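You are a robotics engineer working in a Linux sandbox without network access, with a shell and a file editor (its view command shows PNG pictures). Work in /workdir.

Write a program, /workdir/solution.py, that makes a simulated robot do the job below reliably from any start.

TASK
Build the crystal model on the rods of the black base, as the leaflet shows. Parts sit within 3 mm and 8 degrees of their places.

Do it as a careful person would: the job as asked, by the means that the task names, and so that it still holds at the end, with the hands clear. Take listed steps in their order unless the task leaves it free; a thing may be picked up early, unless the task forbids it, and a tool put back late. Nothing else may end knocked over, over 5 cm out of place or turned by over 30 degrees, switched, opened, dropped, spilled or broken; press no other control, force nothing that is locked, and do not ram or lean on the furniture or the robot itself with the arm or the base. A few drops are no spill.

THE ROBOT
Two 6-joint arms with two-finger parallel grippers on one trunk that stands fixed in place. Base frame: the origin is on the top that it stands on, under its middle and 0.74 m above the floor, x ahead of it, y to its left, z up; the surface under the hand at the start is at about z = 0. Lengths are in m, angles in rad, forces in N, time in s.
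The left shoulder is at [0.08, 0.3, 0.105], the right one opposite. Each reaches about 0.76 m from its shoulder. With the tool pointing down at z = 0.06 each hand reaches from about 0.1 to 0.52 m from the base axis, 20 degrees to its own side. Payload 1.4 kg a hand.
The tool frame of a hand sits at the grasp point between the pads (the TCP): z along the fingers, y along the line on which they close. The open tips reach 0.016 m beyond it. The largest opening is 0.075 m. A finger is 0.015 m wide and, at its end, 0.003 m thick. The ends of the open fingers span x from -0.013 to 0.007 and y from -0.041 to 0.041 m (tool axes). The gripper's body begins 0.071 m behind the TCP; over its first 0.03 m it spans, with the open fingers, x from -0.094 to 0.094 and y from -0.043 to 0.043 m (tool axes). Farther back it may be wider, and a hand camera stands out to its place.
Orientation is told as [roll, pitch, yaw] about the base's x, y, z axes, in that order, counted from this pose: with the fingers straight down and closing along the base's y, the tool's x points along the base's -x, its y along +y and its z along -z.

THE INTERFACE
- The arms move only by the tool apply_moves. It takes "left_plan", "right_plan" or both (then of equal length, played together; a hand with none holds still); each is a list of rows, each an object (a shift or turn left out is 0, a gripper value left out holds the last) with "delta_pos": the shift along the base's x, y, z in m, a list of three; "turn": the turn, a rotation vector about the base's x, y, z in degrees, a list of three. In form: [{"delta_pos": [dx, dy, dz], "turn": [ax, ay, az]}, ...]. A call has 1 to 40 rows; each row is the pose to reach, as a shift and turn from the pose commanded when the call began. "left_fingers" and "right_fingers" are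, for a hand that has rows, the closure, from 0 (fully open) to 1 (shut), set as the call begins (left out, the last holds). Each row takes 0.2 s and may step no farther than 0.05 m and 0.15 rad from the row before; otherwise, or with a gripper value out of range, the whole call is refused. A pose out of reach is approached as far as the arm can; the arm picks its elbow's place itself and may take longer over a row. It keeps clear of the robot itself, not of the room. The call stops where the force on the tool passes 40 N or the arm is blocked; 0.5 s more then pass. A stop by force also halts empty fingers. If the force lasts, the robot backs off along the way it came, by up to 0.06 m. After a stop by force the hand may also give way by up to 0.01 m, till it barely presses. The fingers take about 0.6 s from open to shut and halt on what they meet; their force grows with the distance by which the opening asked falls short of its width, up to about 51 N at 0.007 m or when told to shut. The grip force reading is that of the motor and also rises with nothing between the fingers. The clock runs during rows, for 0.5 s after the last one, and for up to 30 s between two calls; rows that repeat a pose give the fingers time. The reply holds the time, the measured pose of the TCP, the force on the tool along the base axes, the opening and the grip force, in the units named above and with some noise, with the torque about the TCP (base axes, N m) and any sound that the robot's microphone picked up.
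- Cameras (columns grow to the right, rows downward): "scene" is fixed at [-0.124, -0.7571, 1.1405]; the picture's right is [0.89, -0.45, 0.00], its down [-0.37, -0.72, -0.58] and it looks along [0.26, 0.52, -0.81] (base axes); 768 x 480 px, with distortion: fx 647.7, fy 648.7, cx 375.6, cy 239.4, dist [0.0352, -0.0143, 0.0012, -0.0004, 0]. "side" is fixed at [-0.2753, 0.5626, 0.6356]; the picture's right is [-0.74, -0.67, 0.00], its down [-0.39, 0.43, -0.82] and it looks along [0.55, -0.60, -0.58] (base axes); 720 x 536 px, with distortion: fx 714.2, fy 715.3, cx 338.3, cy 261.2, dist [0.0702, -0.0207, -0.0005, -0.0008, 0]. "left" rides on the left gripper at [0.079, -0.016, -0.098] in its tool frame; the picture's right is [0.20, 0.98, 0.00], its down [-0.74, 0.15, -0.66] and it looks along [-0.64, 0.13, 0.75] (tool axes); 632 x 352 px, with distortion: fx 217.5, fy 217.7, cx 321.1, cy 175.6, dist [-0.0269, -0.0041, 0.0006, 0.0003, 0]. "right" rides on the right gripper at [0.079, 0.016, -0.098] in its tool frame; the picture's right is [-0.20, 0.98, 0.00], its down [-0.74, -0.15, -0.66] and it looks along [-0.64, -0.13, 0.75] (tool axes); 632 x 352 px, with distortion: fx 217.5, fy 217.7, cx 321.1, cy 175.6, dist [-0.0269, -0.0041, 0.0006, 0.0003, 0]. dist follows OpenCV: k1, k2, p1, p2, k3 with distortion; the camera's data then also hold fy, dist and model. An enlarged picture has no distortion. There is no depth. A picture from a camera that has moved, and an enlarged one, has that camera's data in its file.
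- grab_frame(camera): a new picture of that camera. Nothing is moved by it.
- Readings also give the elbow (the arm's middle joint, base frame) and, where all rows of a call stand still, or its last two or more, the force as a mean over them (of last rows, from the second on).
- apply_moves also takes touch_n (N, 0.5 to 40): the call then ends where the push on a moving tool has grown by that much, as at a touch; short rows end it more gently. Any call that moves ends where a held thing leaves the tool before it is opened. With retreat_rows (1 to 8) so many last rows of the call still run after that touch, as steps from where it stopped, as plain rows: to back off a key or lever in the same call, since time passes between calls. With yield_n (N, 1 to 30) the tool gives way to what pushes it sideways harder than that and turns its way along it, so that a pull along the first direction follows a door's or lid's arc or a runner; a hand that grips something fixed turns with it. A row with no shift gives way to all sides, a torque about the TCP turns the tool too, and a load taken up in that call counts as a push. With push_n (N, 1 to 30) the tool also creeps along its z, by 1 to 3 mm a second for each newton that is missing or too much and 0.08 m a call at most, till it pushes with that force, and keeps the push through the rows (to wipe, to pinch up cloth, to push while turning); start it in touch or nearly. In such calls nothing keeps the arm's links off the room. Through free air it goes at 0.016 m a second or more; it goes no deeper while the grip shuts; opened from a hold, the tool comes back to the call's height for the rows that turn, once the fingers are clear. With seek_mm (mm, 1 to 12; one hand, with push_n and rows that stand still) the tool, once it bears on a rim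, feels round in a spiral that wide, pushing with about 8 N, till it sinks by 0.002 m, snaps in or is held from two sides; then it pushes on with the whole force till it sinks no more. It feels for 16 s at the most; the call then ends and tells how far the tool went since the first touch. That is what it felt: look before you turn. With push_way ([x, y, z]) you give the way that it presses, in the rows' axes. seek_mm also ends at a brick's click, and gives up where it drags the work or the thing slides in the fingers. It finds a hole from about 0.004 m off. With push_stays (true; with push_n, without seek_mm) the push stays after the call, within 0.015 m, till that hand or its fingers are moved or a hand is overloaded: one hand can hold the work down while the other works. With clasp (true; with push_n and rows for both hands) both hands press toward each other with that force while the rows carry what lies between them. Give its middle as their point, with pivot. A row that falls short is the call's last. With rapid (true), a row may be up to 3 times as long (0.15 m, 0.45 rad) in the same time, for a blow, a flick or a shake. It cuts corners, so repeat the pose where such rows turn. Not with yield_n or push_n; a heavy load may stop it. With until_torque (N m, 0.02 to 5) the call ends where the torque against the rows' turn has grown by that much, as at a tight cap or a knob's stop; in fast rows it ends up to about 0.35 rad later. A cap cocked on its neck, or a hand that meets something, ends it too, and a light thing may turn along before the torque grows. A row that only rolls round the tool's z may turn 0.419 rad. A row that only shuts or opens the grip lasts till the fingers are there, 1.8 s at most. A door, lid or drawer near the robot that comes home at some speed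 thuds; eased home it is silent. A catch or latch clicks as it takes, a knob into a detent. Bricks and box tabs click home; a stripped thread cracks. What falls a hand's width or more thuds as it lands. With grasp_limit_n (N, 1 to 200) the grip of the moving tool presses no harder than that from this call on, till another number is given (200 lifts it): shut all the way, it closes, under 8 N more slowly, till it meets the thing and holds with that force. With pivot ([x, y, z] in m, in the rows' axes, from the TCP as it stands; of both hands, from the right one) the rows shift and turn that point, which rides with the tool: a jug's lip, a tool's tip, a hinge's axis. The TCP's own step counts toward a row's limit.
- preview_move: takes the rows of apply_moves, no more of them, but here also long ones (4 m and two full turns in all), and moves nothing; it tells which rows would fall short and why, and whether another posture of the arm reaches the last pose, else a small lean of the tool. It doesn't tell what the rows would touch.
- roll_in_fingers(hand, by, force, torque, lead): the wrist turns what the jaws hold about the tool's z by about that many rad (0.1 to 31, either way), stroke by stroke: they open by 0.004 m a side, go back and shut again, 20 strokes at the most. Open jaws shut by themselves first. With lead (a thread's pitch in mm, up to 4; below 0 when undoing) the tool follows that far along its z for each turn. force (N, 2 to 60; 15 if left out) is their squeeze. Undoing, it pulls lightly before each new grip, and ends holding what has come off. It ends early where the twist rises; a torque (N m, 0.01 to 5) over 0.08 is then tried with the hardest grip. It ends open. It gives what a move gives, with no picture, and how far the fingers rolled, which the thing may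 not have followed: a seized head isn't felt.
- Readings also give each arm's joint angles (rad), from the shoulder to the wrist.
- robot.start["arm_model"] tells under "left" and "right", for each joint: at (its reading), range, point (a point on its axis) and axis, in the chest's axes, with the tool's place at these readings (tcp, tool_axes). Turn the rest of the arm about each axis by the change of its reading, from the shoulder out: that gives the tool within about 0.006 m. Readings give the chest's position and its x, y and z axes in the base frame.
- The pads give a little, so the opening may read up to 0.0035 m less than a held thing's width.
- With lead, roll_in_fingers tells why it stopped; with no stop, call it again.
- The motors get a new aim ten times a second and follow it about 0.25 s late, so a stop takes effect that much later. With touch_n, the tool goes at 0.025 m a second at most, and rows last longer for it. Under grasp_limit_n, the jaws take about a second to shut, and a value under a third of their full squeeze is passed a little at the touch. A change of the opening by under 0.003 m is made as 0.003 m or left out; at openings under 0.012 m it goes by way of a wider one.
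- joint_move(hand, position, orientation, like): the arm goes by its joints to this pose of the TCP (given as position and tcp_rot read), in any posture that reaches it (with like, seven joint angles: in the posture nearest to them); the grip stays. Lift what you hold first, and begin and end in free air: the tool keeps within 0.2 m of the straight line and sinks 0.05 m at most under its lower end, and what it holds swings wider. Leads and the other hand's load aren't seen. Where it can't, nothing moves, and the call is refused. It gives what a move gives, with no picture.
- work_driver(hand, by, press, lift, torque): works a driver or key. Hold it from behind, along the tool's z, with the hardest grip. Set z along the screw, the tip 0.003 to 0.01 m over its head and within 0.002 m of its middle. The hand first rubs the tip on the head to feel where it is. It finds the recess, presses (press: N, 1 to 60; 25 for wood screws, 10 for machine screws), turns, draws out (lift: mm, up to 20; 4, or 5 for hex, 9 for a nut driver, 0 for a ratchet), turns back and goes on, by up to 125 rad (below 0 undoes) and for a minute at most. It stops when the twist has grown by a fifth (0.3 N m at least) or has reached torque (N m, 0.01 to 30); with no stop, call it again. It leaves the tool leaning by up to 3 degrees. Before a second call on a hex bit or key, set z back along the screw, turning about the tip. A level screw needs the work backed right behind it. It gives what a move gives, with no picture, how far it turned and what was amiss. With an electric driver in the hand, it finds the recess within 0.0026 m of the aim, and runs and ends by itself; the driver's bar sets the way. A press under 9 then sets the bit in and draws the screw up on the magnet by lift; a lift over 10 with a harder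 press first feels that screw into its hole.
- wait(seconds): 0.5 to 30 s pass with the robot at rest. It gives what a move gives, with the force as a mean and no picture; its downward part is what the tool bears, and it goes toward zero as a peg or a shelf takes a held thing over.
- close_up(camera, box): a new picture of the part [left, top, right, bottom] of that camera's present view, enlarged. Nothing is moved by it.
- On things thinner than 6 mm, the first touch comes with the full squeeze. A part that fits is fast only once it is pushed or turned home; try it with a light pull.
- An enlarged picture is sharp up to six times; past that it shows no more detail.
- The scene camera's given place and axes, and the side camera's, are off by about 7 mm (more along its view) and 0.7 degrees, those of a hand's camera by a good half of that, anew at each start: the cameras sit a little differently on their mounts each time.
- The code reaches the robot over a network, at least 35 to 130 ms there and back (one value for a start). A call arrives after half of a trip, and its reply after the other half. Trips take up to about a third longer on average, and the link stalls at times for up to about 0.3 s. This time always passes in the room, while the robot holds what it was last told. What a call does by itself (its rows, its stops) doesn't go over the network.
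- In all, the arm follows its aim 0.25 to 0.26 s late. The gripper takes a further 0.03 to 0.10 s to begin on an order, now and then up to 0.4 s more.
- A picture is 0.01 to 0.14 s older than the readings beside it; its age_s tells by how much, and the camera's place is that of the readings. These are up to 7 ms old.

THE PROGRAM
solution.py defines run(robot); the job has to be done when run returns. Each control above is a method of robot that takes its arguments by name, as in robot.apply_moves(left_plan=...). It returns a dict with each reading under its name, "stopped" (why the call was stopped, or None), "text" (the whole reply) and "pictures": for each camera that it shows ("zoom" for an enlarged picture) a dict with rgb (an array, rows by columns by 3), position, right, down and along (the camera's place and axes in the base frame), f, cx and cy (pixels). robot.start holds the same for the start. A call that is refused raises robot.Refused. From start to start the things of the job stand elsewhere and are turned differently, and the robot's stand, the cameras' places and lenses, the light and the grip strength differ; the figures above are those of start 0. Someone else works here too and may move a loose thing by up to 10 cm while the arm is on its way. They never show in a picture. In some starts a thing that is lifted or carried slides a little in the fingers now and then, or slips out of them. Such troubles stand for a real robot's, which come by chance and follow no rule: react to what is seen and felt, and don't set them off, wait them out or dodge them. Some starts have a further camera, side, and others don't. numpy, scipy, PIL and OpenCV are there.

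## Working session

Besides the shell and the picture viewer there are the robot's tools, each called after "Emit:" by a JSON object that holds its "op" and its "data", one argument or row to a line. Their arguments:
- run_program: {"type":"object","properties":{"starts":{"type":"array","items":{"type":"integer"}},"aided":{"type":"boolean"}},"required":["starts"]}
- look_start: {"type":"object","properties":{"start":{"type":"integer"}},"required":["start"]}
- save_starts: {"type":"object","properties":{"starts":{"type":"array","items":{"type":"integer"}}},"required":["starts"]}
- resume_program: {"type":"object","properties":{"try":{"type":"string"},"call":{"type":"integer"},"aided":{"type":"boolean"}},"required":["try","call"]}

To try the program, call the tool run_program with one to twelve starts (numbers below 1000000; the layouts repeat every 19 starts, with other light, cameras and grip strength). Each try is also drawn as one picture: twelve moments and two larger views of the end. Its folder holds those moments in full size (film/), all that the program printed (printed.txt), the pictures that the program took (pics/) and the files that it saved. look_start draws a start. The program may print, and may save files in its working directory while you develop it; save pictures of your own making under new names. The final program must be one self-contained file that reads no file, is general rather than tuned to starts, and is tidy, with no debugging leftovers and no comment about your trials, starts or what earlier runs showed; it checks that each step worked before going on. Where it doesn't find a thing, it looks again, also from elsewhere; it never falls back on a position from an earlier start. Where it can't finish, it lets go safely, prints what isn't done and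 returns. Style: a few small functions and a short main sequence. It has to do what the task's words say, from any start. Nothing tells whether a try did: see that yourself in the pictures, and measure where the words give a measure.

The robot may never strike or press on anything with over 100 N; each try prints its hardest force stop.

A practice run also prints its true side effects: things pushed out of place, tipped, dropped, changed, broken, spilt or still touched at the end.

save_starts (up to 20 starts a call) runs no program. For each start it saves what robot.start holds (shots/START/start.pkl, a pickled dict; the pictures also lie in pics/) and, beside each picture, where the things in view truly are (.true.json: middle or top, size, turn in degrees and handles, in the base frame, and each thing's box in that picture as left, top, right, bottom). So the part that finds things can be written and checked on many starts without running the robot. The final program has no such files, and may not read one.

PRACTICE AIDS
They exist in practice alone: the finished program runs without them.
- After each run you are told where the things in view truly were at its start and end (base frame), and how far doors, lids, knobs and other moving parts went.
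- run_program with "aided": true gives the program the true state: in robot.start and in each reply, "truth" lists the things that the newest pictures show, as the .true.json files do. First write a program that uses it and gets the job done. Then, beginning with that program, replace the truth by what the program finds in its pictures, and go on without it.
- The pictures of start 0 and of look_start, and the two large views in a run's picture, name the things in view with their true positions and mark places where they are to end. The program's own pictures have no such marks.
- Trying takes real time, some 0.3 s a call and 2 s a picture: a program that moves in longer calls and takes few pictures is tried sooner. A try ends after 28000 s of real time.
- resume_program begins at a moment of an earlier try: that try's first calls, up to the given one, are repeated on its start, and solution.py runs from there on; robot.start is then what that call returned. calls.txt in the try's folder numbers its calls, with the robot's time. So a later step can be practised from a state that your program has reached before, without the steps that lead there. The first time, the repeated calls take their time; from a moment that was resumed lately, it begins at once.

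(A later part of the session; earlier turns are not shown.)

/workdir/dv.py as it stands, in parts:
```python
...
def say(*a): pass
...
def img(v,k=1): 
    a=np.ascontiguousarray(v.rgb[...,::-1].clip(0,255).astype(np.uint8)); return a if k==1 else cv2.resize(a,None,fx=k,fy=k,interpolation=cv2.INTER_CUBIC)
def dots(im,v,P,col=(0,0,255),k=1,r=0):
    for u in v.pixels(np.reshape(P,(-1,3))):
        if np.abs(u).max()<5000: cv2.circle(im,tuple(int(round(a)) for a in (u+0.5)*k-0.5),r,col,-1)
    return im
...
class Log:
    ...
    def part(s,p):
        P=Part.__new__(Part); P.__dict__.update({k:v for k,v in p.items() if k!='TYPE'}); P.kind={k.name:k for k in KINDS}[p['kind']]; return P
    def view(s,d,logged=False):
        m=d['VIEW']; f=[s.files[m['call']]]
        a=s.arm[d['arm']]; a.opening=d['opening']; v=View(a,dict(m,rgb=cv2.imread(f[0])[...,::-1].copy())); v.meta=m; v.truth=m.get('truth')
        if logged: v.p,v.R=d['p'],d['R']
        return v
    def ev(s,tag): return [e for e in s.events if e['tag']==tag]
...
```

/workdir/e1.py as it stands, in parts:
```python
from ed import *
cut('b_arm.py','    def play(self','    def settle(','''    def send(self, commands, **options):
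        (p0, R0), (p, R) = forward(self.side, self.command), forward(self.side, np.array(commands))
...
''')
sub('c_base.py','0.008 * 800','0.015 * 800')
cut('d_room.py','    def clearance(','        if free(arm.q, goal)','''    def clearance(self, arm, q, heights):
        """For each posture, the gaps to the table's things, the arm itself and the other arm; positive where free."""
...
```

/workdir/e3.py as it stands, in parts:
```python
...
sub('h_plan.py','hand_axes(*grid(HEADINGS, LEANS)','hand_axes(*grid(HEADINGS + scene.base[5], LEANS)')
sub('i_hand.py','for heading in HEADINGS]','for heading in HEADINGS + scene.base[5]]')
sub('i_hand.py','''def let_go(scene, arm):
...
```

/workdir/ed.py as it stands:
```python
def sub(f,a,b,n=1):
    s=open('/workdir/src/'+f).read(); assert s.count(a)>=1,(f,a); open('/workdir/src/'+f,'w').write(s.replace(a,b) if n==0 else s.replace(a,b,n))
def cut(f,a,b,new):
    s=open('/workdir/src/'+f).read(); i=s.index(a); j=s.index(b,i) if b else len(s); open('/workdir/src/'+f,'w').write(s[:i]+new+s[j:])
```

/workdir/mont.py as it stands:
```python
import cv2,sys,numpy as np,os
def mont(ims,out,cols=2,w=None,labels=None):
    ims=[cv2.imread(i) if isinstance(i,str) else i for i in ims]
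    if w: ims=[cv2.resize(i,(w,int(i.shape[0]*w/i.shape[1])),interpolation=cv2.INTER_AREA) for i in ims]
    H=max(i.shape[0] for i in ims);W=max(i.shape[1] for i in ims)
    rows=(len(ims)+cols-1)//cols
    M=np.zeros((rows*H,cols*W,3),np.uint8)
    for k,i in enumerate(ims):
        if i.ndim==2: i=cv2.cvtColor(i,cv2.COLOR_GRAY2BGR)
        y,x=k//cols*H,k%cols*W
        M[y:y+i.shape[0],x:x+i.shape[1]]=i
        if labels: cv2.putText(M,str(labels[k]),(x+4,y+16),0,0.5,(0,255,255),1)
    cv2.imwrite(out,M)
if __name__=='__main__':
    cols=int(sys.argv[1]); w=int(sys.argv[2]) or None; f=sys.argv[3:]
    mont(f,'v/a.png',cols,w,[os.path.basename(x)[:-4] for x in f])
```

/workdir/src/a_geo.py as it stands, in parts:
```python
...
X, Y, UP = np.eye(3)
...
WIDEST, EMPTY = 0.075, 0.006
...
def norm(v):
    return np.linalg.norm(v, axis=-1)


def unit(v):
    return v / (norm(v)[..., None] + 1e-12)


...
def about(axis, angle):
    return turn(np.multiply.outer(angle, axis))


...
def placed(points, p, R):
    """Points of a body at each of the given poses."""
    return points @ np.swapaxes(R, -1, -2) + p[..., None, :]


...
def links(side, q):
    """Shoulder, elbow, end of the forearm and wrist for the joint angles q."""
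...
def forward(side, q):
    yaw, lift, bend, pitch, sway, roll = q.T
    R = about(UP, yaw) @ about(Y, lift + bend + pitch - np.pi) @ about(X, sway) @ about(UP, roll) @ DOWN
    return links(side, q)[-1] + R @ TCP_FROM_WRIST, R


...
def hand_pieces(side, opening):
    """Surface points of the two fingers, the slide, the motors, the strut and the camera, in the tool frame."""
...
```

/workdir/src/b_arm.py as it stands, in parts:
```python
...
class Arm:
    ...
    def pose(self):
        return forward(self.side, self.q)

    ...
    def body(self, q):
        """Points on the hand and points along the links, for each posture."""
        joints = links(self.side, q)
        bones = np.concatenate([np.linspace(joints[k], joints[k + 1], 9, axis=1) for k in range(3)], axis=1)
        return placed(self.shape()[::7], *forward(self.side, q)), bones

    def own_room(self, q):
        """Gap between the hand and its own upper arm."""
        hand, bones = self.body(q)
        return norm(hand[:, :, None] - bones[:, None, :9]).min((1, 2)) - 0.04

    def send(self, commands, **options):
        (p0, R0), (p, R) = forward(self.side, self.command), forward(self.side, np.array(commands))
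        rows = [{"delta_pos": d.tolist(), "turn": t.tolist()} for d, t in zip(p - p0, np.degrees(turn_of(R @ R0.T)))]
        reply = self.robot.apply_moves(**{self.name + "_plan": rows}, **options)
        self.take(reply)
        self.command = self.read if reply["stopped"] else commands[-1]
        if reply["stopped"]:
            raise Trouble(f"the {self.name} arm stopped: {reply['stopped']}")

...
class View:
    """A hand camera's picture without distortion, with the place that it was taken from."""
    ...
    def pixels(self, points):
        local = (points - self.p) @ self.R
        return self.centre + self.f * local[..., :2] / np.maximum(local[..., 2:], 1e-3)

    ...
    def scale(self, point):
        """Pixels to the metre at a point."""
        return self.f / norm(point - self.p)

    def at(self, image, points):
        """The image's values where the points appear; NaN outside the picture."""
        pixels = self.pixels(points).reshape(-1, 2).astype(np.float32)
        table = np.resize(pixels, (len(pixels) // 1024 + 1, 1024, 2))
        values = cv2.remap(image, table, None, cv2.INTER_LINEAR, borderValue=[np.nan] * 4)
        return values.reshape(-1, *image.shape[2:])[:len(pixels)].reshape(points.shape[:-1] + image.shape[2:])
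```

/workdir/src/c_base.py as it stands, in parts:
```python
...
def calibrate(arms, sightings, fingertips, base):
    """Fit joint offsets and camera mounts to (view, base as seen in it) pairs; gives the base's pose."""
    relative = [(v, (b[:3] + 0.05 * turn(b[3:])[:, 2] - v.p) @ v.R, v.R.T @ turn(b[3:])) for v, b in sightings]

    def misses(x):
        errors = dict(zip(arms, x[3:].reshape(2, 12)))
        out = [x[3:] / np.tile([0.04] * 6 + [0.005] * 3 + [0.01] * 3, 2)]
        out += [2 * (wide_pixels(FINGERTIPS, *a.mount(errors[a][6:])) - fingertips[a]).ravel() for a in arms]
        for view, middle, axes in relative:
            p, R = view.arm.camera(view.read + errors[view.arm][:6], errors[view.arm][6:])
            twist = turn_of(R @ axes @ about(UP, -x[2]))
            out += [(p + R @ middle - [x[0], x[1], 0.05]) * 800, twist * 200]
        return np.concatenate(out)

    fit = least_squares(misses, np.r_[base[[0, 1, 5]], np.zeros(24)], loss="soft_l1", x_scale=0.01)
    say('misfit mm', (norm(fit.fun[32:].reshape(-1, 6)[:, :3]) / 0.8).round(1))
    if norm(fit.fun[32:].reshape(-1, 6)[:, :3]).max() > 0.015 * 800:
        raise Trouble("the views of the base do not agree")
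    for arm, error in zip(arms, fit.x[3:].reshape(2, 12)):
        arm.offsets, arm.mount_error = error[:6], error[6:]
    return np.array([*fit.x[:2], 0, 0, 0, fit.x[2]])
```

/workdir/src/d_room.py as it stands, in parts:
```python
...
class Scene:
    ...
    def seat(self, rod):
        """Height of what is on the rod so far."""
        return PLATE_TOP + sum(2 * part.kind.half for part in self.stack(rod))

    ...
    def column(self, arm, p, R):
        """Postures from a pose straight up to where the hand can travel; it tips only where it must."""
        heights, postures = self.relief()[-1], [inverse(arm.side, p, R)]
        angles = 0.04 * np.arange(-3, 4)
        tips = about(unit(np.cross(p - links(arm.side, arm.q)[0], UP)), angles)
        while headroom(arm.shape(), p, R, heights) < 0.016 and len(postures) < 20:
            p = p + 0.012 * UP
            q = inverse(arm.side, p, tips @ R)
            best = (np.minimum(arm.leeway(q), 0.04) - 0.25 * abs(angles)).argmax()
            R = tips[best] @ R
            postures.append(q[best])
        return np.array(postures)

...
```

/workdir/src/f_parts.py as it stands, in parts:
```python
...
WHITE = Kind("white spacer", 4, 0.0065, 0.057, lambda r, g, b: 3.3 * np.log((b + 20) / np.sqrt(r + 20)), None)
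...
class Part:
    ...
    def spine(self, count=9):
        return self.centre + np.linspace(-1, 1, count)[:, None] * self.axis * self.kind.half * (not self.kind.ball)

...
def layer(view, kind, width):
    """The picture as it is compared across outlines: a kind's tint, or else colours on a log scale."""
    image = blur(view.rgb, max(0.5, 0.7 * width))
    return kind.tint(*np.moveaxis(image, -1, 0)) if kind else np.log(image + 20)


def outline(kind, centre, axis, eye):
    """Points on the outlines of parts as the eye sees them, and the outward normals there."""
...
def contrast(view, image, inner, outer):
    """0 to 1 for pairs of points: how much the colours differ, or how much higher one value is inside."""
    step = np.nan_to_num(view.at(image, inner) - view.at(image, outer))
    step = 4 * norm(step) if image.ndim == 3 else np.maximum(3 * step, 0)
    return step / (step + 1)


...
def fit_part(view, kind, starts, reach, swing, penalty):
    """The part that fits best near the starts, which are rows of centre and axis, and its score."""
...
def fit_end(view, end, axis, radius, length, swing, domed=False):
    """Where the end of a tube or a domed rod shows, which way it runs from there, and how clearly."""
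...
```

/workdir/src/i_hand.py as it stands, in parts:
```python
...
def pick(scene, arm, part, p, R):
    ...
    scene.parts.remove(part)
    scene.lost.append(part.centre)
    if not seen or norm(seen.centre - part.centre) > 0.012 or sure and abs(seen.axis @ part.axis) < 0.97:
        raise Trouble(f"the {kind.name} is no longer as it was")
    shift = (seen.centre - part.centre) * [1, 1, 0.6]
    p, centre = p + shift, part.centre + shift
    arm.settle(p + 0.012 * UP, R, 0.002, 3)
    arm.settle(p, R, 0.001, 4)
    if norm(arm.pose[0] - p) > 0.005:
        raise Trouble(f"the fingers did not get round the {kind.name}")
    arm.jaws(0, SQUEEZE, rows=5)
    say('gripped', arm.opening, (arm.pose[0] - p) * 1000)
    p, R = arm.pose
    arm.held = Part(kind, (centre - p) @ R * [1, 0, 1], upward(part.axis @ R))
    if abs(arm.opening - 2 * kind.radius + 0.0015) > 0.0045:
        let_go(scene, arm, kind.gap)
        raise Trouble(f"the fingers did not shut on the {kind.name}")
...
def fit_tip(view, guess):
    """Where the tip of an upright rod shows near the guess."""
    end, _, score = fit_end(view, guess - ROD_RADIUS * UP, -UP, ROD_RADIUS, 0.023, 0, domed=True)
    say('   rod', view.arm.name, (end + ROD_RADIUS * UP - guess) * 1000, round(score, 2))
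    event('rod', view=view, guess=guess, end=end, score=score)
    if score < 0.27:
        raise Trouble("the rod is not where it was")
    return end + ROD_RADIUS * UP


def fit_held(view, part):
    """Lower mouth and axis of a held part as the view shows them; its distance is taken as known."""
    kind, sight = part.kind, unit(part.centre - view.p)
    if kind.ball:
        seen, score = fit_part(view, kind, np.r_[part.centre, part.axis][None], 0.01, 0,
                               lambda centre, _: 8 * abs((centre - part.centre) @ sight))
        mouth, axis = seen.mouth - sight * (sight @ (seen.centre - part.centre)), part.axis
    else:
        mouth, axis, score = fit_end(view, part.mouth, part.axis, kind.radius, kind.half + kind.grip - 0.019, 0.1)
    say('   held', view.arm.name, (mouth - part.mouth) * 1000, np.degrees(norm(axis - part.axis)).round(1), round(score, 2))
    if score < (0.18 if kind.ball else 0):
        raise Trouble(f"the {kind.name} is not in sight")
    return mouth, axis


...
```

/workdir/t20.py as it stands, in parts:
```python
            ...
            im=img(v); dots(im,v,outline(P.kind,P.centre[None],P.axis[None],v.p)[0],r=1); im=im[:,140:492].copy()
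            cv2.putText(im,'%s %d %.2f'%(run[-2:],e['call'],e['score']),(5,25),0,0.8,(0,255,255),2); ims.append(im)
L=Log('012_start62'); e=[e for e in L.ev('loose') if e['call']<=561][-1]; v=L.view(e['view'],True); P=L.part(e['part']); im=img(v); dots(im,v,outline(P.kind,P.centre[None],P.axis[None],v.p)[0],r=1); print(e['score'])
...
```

```bash
cd /workdir && cat > p1.py <<'E'
from ed import *
sub('b_arm.py','''        """Gap between the hand and its own upper arm."""
        hand, bones = self.body(q)
        return norm(hand[:, :, None] - bones[:, None, :9]).min((1, 2)) - 0.04
''','''        """Gap between the hand and its own upper arm or the arm's foot, as the robot reckons them."""
        hand, bones = self.body(q - self.offsets)
        foot = norm(hand - [0.05, 0.3 * self.side, 0.025]).min(1) - 0.095
        return np.minimum(norm(hand[:, :, None] - bones[:, None, :9]).min((1, 2)) - 0.048, foot)
''')
sub('b_arm.py','''        self.command = self.read if reply["stopped"] else commands[-1]
''','''        self.command = self.read if reply["stopped"] or "out of reach" in reply["text"] else commands[-1]
''')
sub('d_room.py','''about(unit(np.cross(p - links(arm.side, arm.q)[0], UP)), angles)''','''about(about(UP, postures[0][0]) @ Y, angles)''')
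sub('i_hand.py','''    if norm(arm.pose[0] - p) > 0.005:''','''    if norm(arm.pose[0] - p) > 0.007:''')
sub('i_hand.py','''        seen, score = fit_part(view, kind, np.r_[part.centre, part.axis][None], 0.01, 0,
                               lambda centre, _: 8 * abs((centre - part.centre) @ sight))''','''        seen, score = fit_part(view, kind, np.r_[part.centre, part.axis][None], 0.007, 0,
                               lambda centre, _: 20 * abs((centre - part.centre) @ sight) + 15 * norm(centre - part.centre))''')
sub('i_hand.py','score < 0.27','score < 0.17')
sub('c_base.py','''    say('misfit mm', (norm(fit.fun[32:].reshape(-1, 6)[:, :3]) / 0.8).round(1))
    if norm(fit.fun[32:].reshape(-1, 6)[:, :3]).max() > 0.015 * 800:
''','''    misfits = norm(fit.fun[32:].reshape(-1, 6)[:, :3]) / 800
    say('misfit mm', (misfits * 1000).round(1))
    if misfits.max() > 0.015 or np.percentile(misfits, 75) > 0.005:
''')
E
python3 p1.py; cat > t23.py <<'E'
from dv import *
D=pickle.load(open('runs/013_start19/prev.pkl','rb'))
L=Log('012_start57'); arm=L.arm['left']; arm.offsets=np.zeros(6); arm.opening=0.075; arm.held=None
q=np.array([d[0] for d in D]); bad=np.array(['short' in d[3] for d in D])
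for op in .075,.053,.03:
    arm.opening=op; r=arm.own_room(q); print(op,'missed',np.sum(bad&(r>0)),np.sort(r[bad])[-5:],'lost',np.sum(~bad&(r<0)))
for n,q in ('left',(-.30,-.66,2.51,.71,.04,.10)),('right',(-.07,.04,2.29,1.26,-.02,.06)),('left',(1.31,-.56,2.58,1.18,-.8,-1.71)):
    a=L.arm[n]; a.offsets=np.zeros(6); a.held=None
    for op in .075,.053,.03: a.opening=op; print(n,op,a.own_room(np.array([q])))
E
python3 t23.py; (python3 t16.py plain 0 1 2 3 4 5 6 7 8 9 > /tmp/a.txt &  python3 t16.py plain 10 11 12 13 14 15 16 17 18 > /tmp/b.txt; wait; cat /tmp/a.txt /tmp/b.txt)
```

```text
0.075 missed 7 [0.0025 0.0034 0.0035 0.0065 0.0067] lost 63
0.053 missed 29 [0.0097 0.0106 0.0109 0.0136 0.0162] lost 42
0.03 missed 46 [0.018  0.0199 0.0212 0.0214 0.0264] lost 37
left 0.075 [-0.0009]
left 0.053 [0.003]
left 0.03 [0.0041]
right 0.075 [-0.0109]
right 0.053 [-0.0163]
right 0.03 [-0.016]
left 0.075 [0.0052]
left 0.053 [0.013]
left 0.03 [0.0159]
0 oL0.1/25 pR0.1/25 gR0.4/40 gL0.3/45 gR0.3/50 gR0.3/45 wR0.0/25 wL0.0/25 wR0.0/25 wR0.0/25 gR0.0/25 gL0.0/25 gR0.0/25 [relay 0.3 t83>5] gL0.1/20 20s
1 [relay 1.2 t90>90] oR1.1/55 pR0.1/28 gL0.3/50 gR0.3/45 gL0.4/45 gL0.3/35 wL0.1/35 wR0.0/35 wR0.0/35 wL0.0/30 gL0.0/35 gL0.2/45 gR0.6/69 gL0.6/33 17s
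2 oL0.1/25 pL0.1/25 gL0.4/45 gR0.3/35 gL0.3/45 gL0.3/45 wL0.0/25 wR0.0/30 wR0.0/30 wL0.0/25 gL0.0/25 gR0.0/25 gR0.0/25 gL0.8/54 15s
3 oL0.2/20 pR0.4/35 gR0.3/45 gL0.3/50 gL0.3/50 gL0.4/35 wR0.1/45 wL0.0/30 wL0.0/30 wL0.1/35 gR0.1/40 gL0.0/25 gL0.0/25 gR0.1/40 16s
4 oL0.1/25 pR1.5/34 gR0.3/35 gL0.4/30 gL0.3/50 gL0.4/45 wR0.1/35 wL0.0/25 wL0.0/25 wL0.0/30 gR0.0/30 gL0.0/25 gR0.1/29 gL0.4/30 16s
5 oL0.2/25 pR0.1/25 gL0.3/45 gR0.3/45 gR0.4/40 gL0.4/30 wL0.0/30 wR0.0/30 wR0.0/30 wL0.0/30 gL0.0/25 gR0.0/30 gR0.0/25 gL0.4/53 15s
6 oL0.1/25 pR0.4/35 gR0.4/45 gL0.3/50 gL0.3/45 gL0.4/35 wR0.1/45 wL0.0/25 wL0.0/25 wL0.1/30 gR0.1/40 gL0.0/25 gL0.0/25 gR1.5/71 16s
7 oR0.0/25 [relay 0.4 t83>11] pR0.0/19 gR0.4/30 gL0.3/50 gR0.3/45 gR0.4/45 wR0.0/25 wL0.0/25 wR0.0/25 wR0.0/25 gR0.0/25 gL0.1/35 gR0.1/35 [relay 0.0 t0>0] gL0.0/25 23s
8 oL0.2/30 pR0.1/25 gL0.3/35 gR0.3/45 gR0.3/35 gL0.4/30 wL0.1/40 wR0.0/35 wR0.0/30 wL0.0/35 gL0.0/35 gL0.2/45 gR0.5/62 gR0.7/29 16s
9 oL0.2/25 pR0.1/25 gL0.3/35 gR0.4/30 gR0.4/30 gL0.4/30 wL0.0/30 wR0.0/25 wR0.0/25 wL0.0/30 gL0.0/30 gR0.0/25 gR0.0/25 gL0.0/25 16s
10 oL0.1/25 [relay 2.1 t83>57] pR0.1/22 gL0.3/50 gR0.3/45 gL0.3/45 gR0.4/35 wL0.0/25 wR0.0/30 wL0.0/25 wR0.1/25 gR0.1/40 gR0.0/30 gL0.3/12 [relay 0.8 t83>23] gL0.0/22 19s
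11 oL0.0/25 pR0.1/20 gR0.3/35 gL0.3/35 gL0.4/40 gR0.3/35 wR0.0/30 wL0.0/35 wR0.1/25 wR0.0/30 gR0.0/30 gL0.0/30 gR0.1/20 gR0.0/25 16s
12 oL0.1/25 [relay 1.1 t89>26] pR0.2/21 gR0.3/45 gL0.4/45 gL0.3/45 gL0.3/35 wR0.0/25 wL0.0/25 wL0.0/25 wR0.0/30 gR0.0/25 gL0.0/20 gL0.0/20 gR0.0/25 18s
13 oR0.2/25 pR0.2/30 gL0.3/50 gR0.3/50 gR0.4/30 gL0.4/40 wL0.1/40 wR0.0/30 wR0.0/25 wL0.1/40 gL0.1/40 gR0.0/25 gR0.0/35 gL0.1/40 16s
14 oL0.1/25 pL0.1/25 gR0.3/50 gL0.3/35 gL0.3/45 gR0.3/35 wR0.0/35 wL0.0/25 wL0.0/25 wR0.0/35 gR0.0/30 gL0.0/25 gL0.1/20 gL0.6/30 16s
15 oL0.1/20 pR0.0/25 gL0.3/50 gR0.3/45 gL0.4/45 gL0.3/45 wL0.0/30 wR0.1/40 wL0.0/25 wR0.1/30 gL0.0/30 gR0.0/35 gR0.0/35 gL0.0/24 15s
16 oL0.1/25 pL0.0/20 gR0.3/35 gL0.4/30 gL0.3/35 gL0.3/45 wR0.0/30 wL0.0/25 wL0.0/25 wR0.0/30 gR0.0/25 gL0.0/25 gL0.0/25 gR0.0/30 15s
17 oL0.6/40 pL0.1/25 gL0.4/45 gR0.3/50 gR0.4/30 gL0.4/45 wL0.0/25 wR0.0/30 wL0.0/25 wL0.1/40 gR0.1/35 gR0.0/25 gR0.0/25 gL0.2/48 16s
18 oL0.0/25 pL0.0/25 gR0.4/30 gL0.3/35 gR0.3/45 gL0.4/50 wR0.0/30 wL0.0/30 wR0.0/25 wR0.0/35 gR0.0/30 gL0.0/25 gR0.0/25 gR0.2/44 16s
```

```bash
cd /workdir && cat > p2.py <<'E'
from ed import *
sub('b_arm.py','''        hand, bones = self.body(q - self.offsets)
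        foot = norm(hand - [0.05, 0.3 * self.side, 0.025]).min(1) - 0.095
        return np.minimum(norm(hand[:, :, None] - bones[:, None, :9]).min((1, 2)) - 0.048, foot)
''','''        q = q - self.offsets
        hand = placed(np.vstack(hand_pieces(self.side, WIDEST))[::5], *forward(self.side, q))
        upper_arm = np.linspace(*links(self.side, q)[:2], 9, axis=1)
        foot = norm(hand - [0.05, 0.3 * self.side, 0.025]).min(1) - 0.095
        return np.minimum(norm(hand[:, :, None] - upper_arm[:, None]).min((1, 2)) - 0.048, foot)
''')
E
python3 p2.py; grep -v "sink\|   rod\|   held\|inspect\|sight base" runs/012_start58/out.txt | cut -c1-230 | head -70
```

```text
[49 96s cpu13 real143] misfit mm [0.7 2.  1.9 9.5 1.9 1.3 1.1 2.  0.5 1.  1.9 3.4 0.6 0.8]
[49 96s cpu13 real143] base [ 0.4403  0.0074  0.      0.      0.     -0.1769] (array([ 0.6, -0.1,  0.4,  0.7, -0.4, -3.1]), array([-4.8,  2.6,  2.8,  2. ,  6.1,  0.9])) (array([-0.3,  0.4,  0. ,  0.8,  0.3, -1.2]), array([-3.2,  1
[123 209s cpu27 real306] pick orange spacer left at [0.2468 0.2918 0.0048] [0.9995 0.0327 0.0025] seen [-17.7167  -3.042   17.0939] False lean 0.0
[123 209s cpu27 real306] TROUBLE the orange spacer is no longer as it was
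[142 236s cpu30 real348] pick orange spacer left at [0.2501 0.2899 0.0049] [0.9995 0.0293 0.0127] seen [-3.1311  0.1575 -0.546 ] True lean 0.0
[145 241s cpu30 real353] gripped 0.0115 [-0.7633  0.1012 -1.3102]
[150 246s cpu31 real362] approach orange spacer 0 cost inf heading -180.0 lean 89.0 depth 0.0 of 0.076
[167 269s cpu32 real398] set down [0.2305 0.0444 0.0055] [ 0.6397 -0.7686  0.0087] (array([0.233 , 0.045 , 0.0049]), array([ 0.6362, -0.7715,  0.009 ]))
[172 284s cpu35 real415] pick orange spacer right at [0.233  0.045  0.0049] [ 0.6362 -0.7715  0.009 ] seen [-2.913   3.4036  4.0172] True lean 0.0
[175 289s cpu35 real420] gripped 0.0115 [ 0.2461 -0.6058  0.0048]
[180 294s cpu35 real427] approach orange spacer 0 cost inf heading -180.0 lean 90.0 depth 0.0 of 0.076
[193 319s cpu37 real467] set down [ 0.3202 -0.4652  0.0035] [-0.6464 -0.763  -0.0006] (array([ 0.3221, -0.4656,  0.0054]), array([-0.6303, -0.7764,  0.0002]))
[197 326s cpu38 real477] pick orange spacer right at [ 0.3221 -0.4656  0.0054] [-0.6303 -0.7764  0.0002] seen [-2.7797  2.6832 -0.4058] True lean 35.0
[200 331s cpu38 real483] gripped 0.0115 [ 0.2482  0.47   -1.342 ]
[205 336s cpu38 real492] approach orange spacer 0 cost 0.88 heading 90.0 lean 55.0 depth 0.03 of 0.076
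[207 347s cpu39 real510] watcher 125 cost [1.02 1.12] elev 22.0 dist 0.253
[209 347s cpu39 real513] TROUBLE the rod is not where it was
[216 361s cpu40 real538] approach orange spacer 0 cost 0.88 heading 90.0 lean 55.0 depth 0.03 of 0.076
[219 374s cpu41 real561] watcher 125 cost [1.05 1.14] elev 19.0 dist 0.256
[221 374s cpu41 real563] TROUBLE the rod is not where it was
[228 385s cpu42 real584] approach orange spacer 0 cost 0.88 heading 90.0 lean 55.0 depth 0.03 of 0.076
[242 407s cpu43 real619] set down [ 0.2899 -0.374   0.0043] [-0.7623 -0.6473 -0.0038] (array([ 0.2909, -0.3739,  0.0045]), array([0.7565, 0.6539, 0.0008]))
[246 413s cpu45 real626] pick orange spacer right at [ 0.2909 -0.3739  0.0045] [0.7565 0.6539 0.0008] seen [ 0.2541  0.9135 -0.0643] True lean 0.0
[250 419s cpu45 real631] gripped 0.0115 [-0.8138  0.0496 -1.6532]
[255 425s cpu45 real638] approach orange spacer 0 cost inf heading -180.0 lean 90.0 depth 0.0 of 0.076
[271 448s cpu47 real676] set down [ 0.2604 -0.4053  0.0043] [0.8662 0.4996 0.0028] (array([ 0.262 , -0.4043,  0.0045]), array([-0.8639, -0.5036,  0.0006]))
[271 448s cpu47 real677] TROUBLE no orange spacer can be taken
[275 453s cpu48 real682] TROUBLE no orange spacer can be taken
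[279 457s cpu48 real687] TROUBLE no orange spacer can be taken
[283 462s cpu49 real692] TROUBLE no orange spacer can be taken
[287 466s cpu49 real696] TROUBLE no orange spacer can be taken
[293 479s cpu49 real708] end
```

View /workdir/runs/012_start58/film.png

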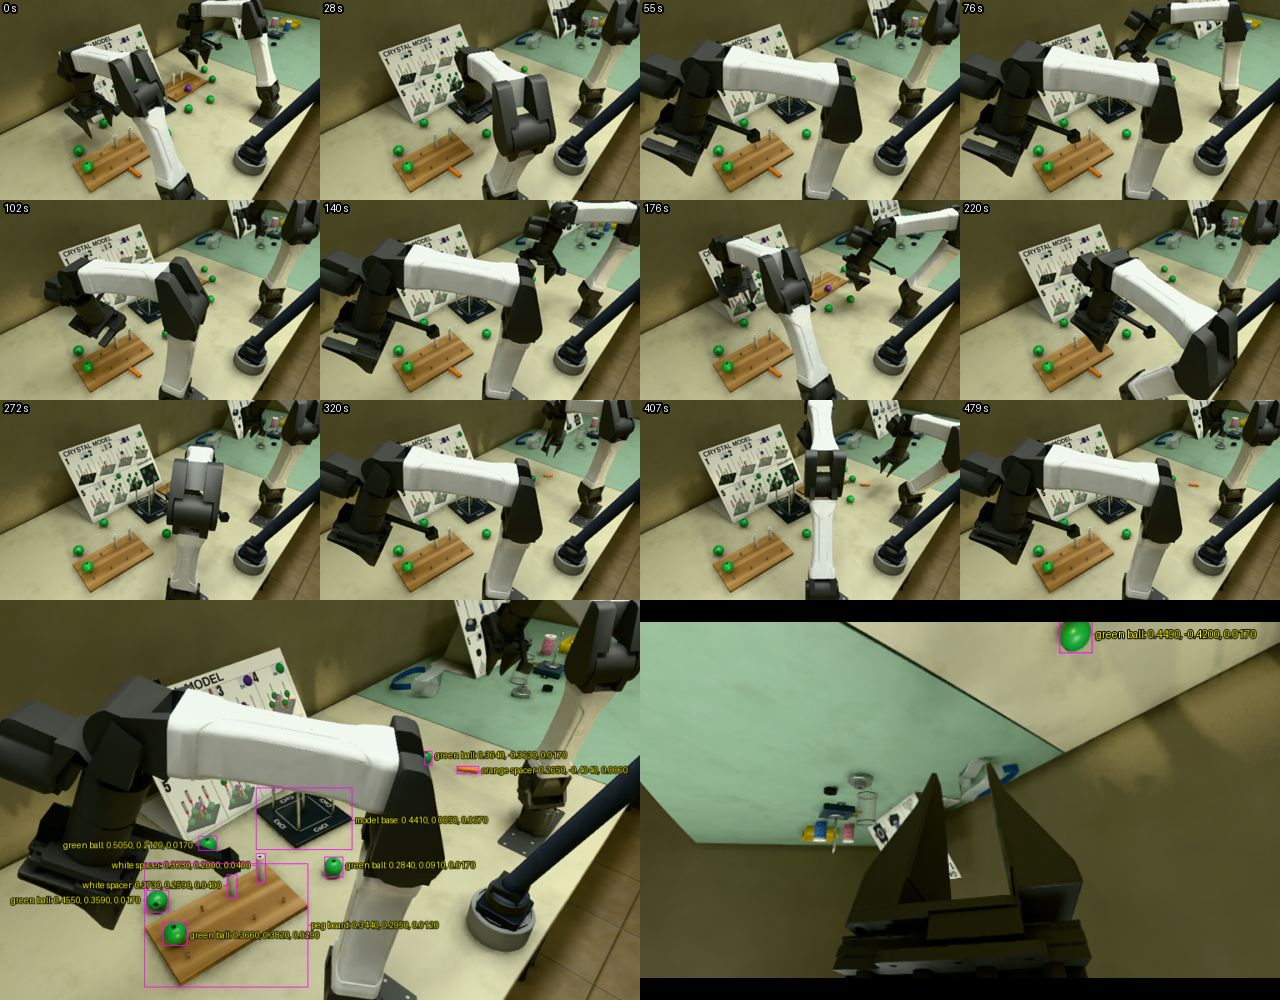

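```bash
cd /workdir && cat > t24.py <<'E'
from dv import *
D=pickle.load(open('/tmp/seat.pkl','rb'))
def mk(d):
    v=View.__new__(View); v.__dict__.update(d); v.rgb=v.rgb.astype(np.float32); return v
def whole(v,c):
    return fit_part(v,WHITE,np.r_[c,UP][None],0.004,0,lambda x,_:15*np.maximum(norm(x-c)-0.003,0))[1]
def low(v,c,l=0.014): return fit_end(v,c-WHITE.half*UP,UP,WHITE.radius,l,0)[2]
pos=[];neg=[]
for d in D:
    v=mk(d['v']); c=d['centre']
    el=np.degrees(np.arcsin(unit(v.p-c)[2]))
    if d['kind']=='white spacer': pos.append((d['true'],d['score'],whole(v,c),low(v,c),el,int(d['run']),d['call']))
    elif d['kind']=='green ball' and c[2]<0.05 and d['score']>0.5:
        c=c+[0,0,0.045]; px=v.pixels(c-0.014*UP)
        neg.append((whole(v,c),low(v,c),el,(px>10).all() and (px<[620,340]).all()))
pos=np.array(pos); neg=np.array(neg)
print(pos[np.argsort(pos[:,1])][:30].round(2))
t=pos[pos[:,0]>0]; print(len(t),np.percentile(t[:,1:4],[0,5,10,25,50],axis=0).round(2))
print(len(neg),neg[:,3].sum(),np.percentile(neg[:,:2],[50,90,97,100],axis=0).round(2))
E
python3 t24.py
```

```text
[[  0.     0.06   0.06  -0.01  52.81  43.   697.  ]
 [  1.     0.11   0.17   0.    31.76  62.   509.  ]
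 [  0.     0.12   0.12  -0.02  52.73  43.   699.  ]
 [  0.     0.12   0.12  -0.01  47.76  43.   703.  ]
 [  1.     0.12   0.42   0.6   55.9   62.   514.  ]
 [  1.     0.12   0.38   0.64  48.44  59.   493.  ]
 [  1.     0.13   0.46   0.62  54.07  57.   618.  ]
 [  1.     0.14   0.4    0.55  54.71  62.   512.  ]
 [  1.     0.14   0.38   0.6   51.19  60.   468.  ]
 [  0.     0.14   0.14   0.    33.72  22.   447.  ]
 [  1.     0.14   0.36   0.55  51.21  66.   496.  ]
 [  1.     0.14   0.32   0.51  48.85  62.   604.  ]
 [  1.     0.15   0.37   0.58  49.7   62.   648.  ]
 [  1.     0.15   0.44   0.58  56.56  60.   472.  ]
 [  1.     0.15   0.41   0.56  52.5   66.   446.  ]
 [  1.     0.16   0.38   0.52  50.18  57.   620.  ]
 [  0.     0.16   0.16   0.    34.39  38.   662.  ]
 [  1.     0.16   0.4    0.54  52.16  60.   470.  ]
 [  0.     0.16   0.16   0.01  56.97  43.   701.  ]
 [  1.     0.17   0.24  -0.01  29.85  60.   465.  ]
 [  0.     0.17   0.17   0.22  56.51  43.   436.  ]
 [  1.     0.17   0.38   0.51  48.68  62.   518.  ]
 [  1.     0.17   0.39   0.56  52.59  61.   620.  ]
 [  1.     0.17   0.43   0.57  49.46  59.   534.  ]
 [  1.     0.17   0.32   0.32  34.13  62.   605.  ]
 [  0.     0.18   0.18   0.    28.41  42.   474.  ]
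 [  0.     0.18   0.18   0.    35.82  43.   694.  ]
 [  1.     0.18   0.44   0.54  49.26  60.   464.  ]
 [  0.     0.18   0.18  -0.1   54.92  52.   553.  ]
 [  1.     0.18   0.44   0.6   47.92  65.   438.  ]]
67 [[ 0.11  0.17 -0.01]
 [ 0.13  0.26  0.  ]
 [ 0.14  0.28  0.  ]
 [ 0.17  0.37  0.31]
 [ 0.25  0.43  0.54]]
60 60.0 [[0.24 0.02]
 [0.34 0.15]
 [0.36 0.25]
 [0.39 0.35]]
```

```bash
cd /workdir && cat > t25.py <<'E'
from dv import *
out=[]
for run in sorted(glob.glob('runs/01[012]*')):
    L=Log(run)
    for e in L.ev('loose'):
        P=L.part(e['part'])
        if P.kind.ball or e['score']<0.36: continue
        v=L.view(e['view'],True)
        if not v.truth: continue
        d=min([norm(np.array(t['centre'])-P.centre) for t in v.truth if t['name']==P.kind.name]+[1])
        sp=P.spine(14)[1:-1]; side=unit(np.cross(P.axis,P.centre-v.p))
        pts=sp+np.array([-.004,0,.004])[:,None,None]*side
        col=layer(v,None,0.0005*v.scale(P.centre))
        un=contrast(v,col,pts[:,2:],pts[:,:-2]).mean()
        out.append((d<0.012,e['score'],un,P.axis[2],int(run[-2:]),e['call'],P.kind is WHITE))
o=np.array(out); t=o[o[:,0]>0]; f=o[o[:,0]==0]
print(len(t),np.percentile(t[:,1:3],[0,5,50,95,100],axis=0).round(2)); print(t[np.argsort(-t[:,2])][:8].round(2)); print(f[np.argsort(-f[:,1])][:25].round(2))
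E
python3 t25.py
```

```text
180 [[0.39 0.1 ]
 [0.45 0.15]
 [0.63 0.27]
 [0.75 0.36]
 [0.79 0.66]]
[[  1.     0.42   0.66   0.01  43.   748.     1.  ]
 [  1.     0.48   0.41   1.    61.   537.     1.  ]
 [  1.     0.63   0.41   0.    58.   246.     0.  ]
 [  1.     0.59   0.39   1.    30.   171.     1.  ]
 [  1.     0.65   0.39   0.    58.   172.     0.  ]
 [  1.     0.6    0.39   0.01  58.   142.     0.  ]
 [  1.     0.62   0.39   0.    39.   129.     0.  ]
 [  1.     0.63   0.36   1.    60.   114.     1.  ]]
[[  0.     0.74   0.28   1.    52.   906.     1.  ]
 [  0.     0.72   0.22   1.    52.   597.     1.  ]
 [  0.     0.71   0.26   1.    59.    96.     0.  ]
 [  0.     0.7    0.3    1.    35.   116.     1.  ]
 [  0.     0.69   0.21   1.    52.   126.     0.  ]
 [  0.     0.69   0.28   1.    59.   125.     1.  ]
 [  0.     0.69   0.25   1.    22.   123.     0.  ]
 [  0.     0.68   0.28   1.    38.    88.     0.  ]
 [  0.     0.67   0.2    1.    57.   142.     0.  ]
 [  0.     0.67   0.23   1.    59.   121.     1.  ]
 [  0.     0.66   0.22   1.    52.    92.     0.  ]
 [  0.     0.66   0.4    1.    66.   119.     1.  ]
 [  0.     0.65   0.22   1.    38.   124.     0.  ]
 [  0.     0.65   0.21   1.    59.   129.     0.  ]
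 [  0.     0.65   0.27   1.    59.   123.     1.  ]
 [  0.     0.64   0.21   1.    57.   174.     0.  ]
 [  0.     0.64   0.3    1.    52.   120.     1.  ]
 [  0.     0.64   0.3    1.    45.   120.     1.  ]
 [  0.     0.64   0.31   1.    52.   122.     1.  ]
 [  0.     0.64   0.22   1.    52.   787.     1.  ]
 [  0.     0.63   0.31   1.    35.   118.     1.  ]
 [  0.     0.63   0.3    1.    45.   116.     1.  ]
 [  0.     0.62   0.29   1.    52.   934.     1.  ]
 [  0.     0.62   0.18   1.    59.   498.     1.  ]
 [  0.     0.62   0.2    1.    52.   864.     1.  ]]
```

```bash
cd /workdir && cat >> t25.py <<'E'
print(o[(o[:,3]<0.5)&(o[:,6]>0)].round(2))
E
python3 t25.py | tail -22
```

```text
 [   0.      0.38    0.33    0.     43.    872.      1.  ]
 [   0.      0.54    0.16    0.03   52.    724.      1.  ]
 [   0.      0.38    0.44    0.     52.    744.      1.  ]
 [   0.      0.43    0.28    0.     52.    752.      1.  ]
 [   0.      0.4     0.68    0.     52.    754.      1.  ]
 [   0.      0.42    0.55    0.     52.    758.      1.  ]
 [   0.      0.41    0.45    0.     52.    764.      1.  ]
 [   0.      0.39    0.68    0.     52.    774.      1.  ]
 [   0.      0.38    0.62    0.09   52.    844.      1.  ]
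 [   0.      0.43    0.28    0.     52.    878.      1.  ]
 [   0.      0.42    0.34    0.     52.    920.      1.  ]
 [   0.      0.43    0.34    0.     52.    989.      1.  ]
 [   0.      0.39    0.59    0.     52.    993.      1.  ]
 [   0.      0.36    0.15    0.     60.    518.      1.  ]
 [   0.      0.42    0.58    0.     60.    520.      1.  ]
 [   0.      0.39    0.64    0.01   60.    522.      1.  ]
 [   0.      0.39    0.56    0.     60.    530.      1.  ]
 [   0.      0.47    0.45    0.     60.    538.      1.  ]
 [   0.      0.4     0.52    0.     60.    540.      1.  ]
 [   0.      0.48    0.39    0.     60.    542.      1.  ]
 [   0.      0.38    0.56    0.     60.    544.      1.  ]
 [   0.      0.51    0.5     0.     62.    561.      1.  ]]
```

```bash
cd /workdir && cat > t26.py <<'E'
from dv import *
ims=[]
for run in sorted(glob.glob('runs/01[012]*')):
    L=Log(run)
    for e in L.ev('loose'):
        P=L.part(e['part'])
        if P.kind is not WHITE or e['score']<0.42 or P.axis[2]>0.5: continue
        v=L.view(e['view'],True); im=img(v); dots(im,v,outline(P.kind,P.centre[None],P.axis[None],v.p)[0],r=1); im=im[:,110:522].copy()
        cv2.putText(im,'%s %d %.2f'%(run[-2:],e['call'],e['score']),(5,25),0,0.8,(0,255,255),2); ims.append(im)
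print(len(ims)); mont(ims[:35],'v/a.png',7,230)
E
python3 t26.py
```

```text
25
```

View /workdir/v/a.png

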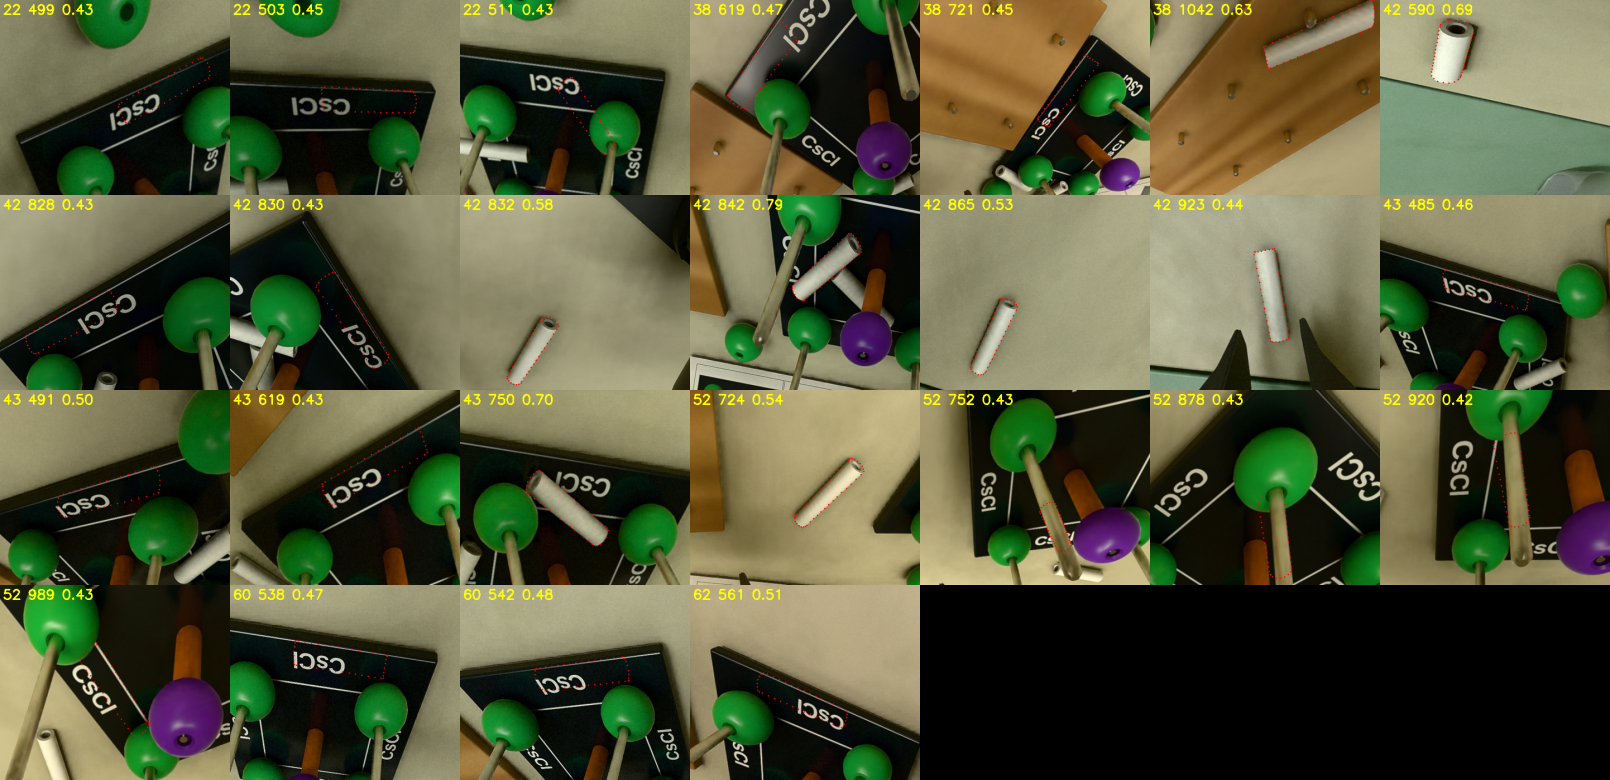

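```bash
cd /workdir && cat > t26.py <<'E'
from dv import *
o=[]
for run in sorted(glob.glob('runs/01[012]*')):
    L=Log(run)
    for e in L.ev('loose'):
        P=L.part(e['part'])
        if P.kind is not WHITE or e['score']<0.36: continue
        v=L.view(e['view'],True)
        o.append((e['score'],np.median(np.nan_to_num(v.at(v.grey,P.spine(15))))/np.percentile(v.grey,95),P.axis[2],int(run[-2:]),e['call']))
o=np.array(o); t=o[o[:,0]>0.52]; print(len(t),t[np.argsort(t[:,1])][:8].round(2)); f=o[(o[:,0]<=0.52)&(o[:,0]>0.45)]; print(f[np.argsort(f[:,1])].round(2))
E
python3 t26.py
```

```text
135 [[  0.59   0.31   1.    65.   358.  ]
 [  0.66   0.35   1.    66.   119.  ]
 [  0.54   0.36   1.    66.   117.  ]
 [  0.55   0.36   1.    65.   479.  ]
 [  0.57   0.4    1.    42.   385.  ]
 [  0.61   0.4    1.    28.   119.  ]
 [  0.64   0.41   1.    63.   496.  ]
 [  0.56   0.43   1.    62.   613.  ]]
[[  0.5    0.06   0.    43.   491.  ]
 [  0.45   0.06   0.    38.   721.  ]
 [  0.46   0.07   0.    43.   485.  ]
 [  0.51   0.07   0.    62.   561.  ]
 [  0.47   0.08   0.    60.   538.  ]
 [  0.48   0.09   0.    60.   542.  ]
 [  0.49   0.32   1.    60.   390.  ]
 [  0.48   0.32   1.    61.   537.  ]
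 [  0.5    0.38   1.    28.   121.  ]
 [  0.45   0.39   1.    57.   484.  ]
 [  0.51   0.4    1.    64.   122.  ]
 [  0.47   0.4    1.    38.   737.  ]
 [  0.51   0.41   1.    63.   449.  ]
 [  0.51   0.42   1.    64.   120.  ]
 [  0.52   0.44   1.    62.   122.  ]
 [  0.47   0.44   1.    60.   590.  ]
 [  0.49   0.44   1.    63.   411.  ]
 [  0.51   0.46   1.    65.   398.  ]
 [  0.5    0.5    1.    64.   566.  ]
 [  0.47   0.5    1.    66.   414.  ]
 [  0.47   0.51   1.    43.   375.  ]
 [  0.49   0.52   1.    62.   472.  ]
 [  0.5    0.53   1.    62.   569.  ]
 [  0.52   0.53   1.    60.   429.  ]
 [  0.47   0.53   1.    64.   523.  ]
 [  0.51   0.56   1.    59.   411.  ]
 [  0.51   0.57   1.    63.   531.  ]
 [  0.47   0.59   0.    38.   619.  ]
 [  0.52   0.61   1.    64.   519.  ]
 [  0.49   0.62   1.    43.   758.  ]
 [  0.48   0.62   1.    43.   621.  ]
 [  0.51   0.66   1.    65.   444.  ]
 [  0.48   0.71   0.99  22.   515.  ]]
```

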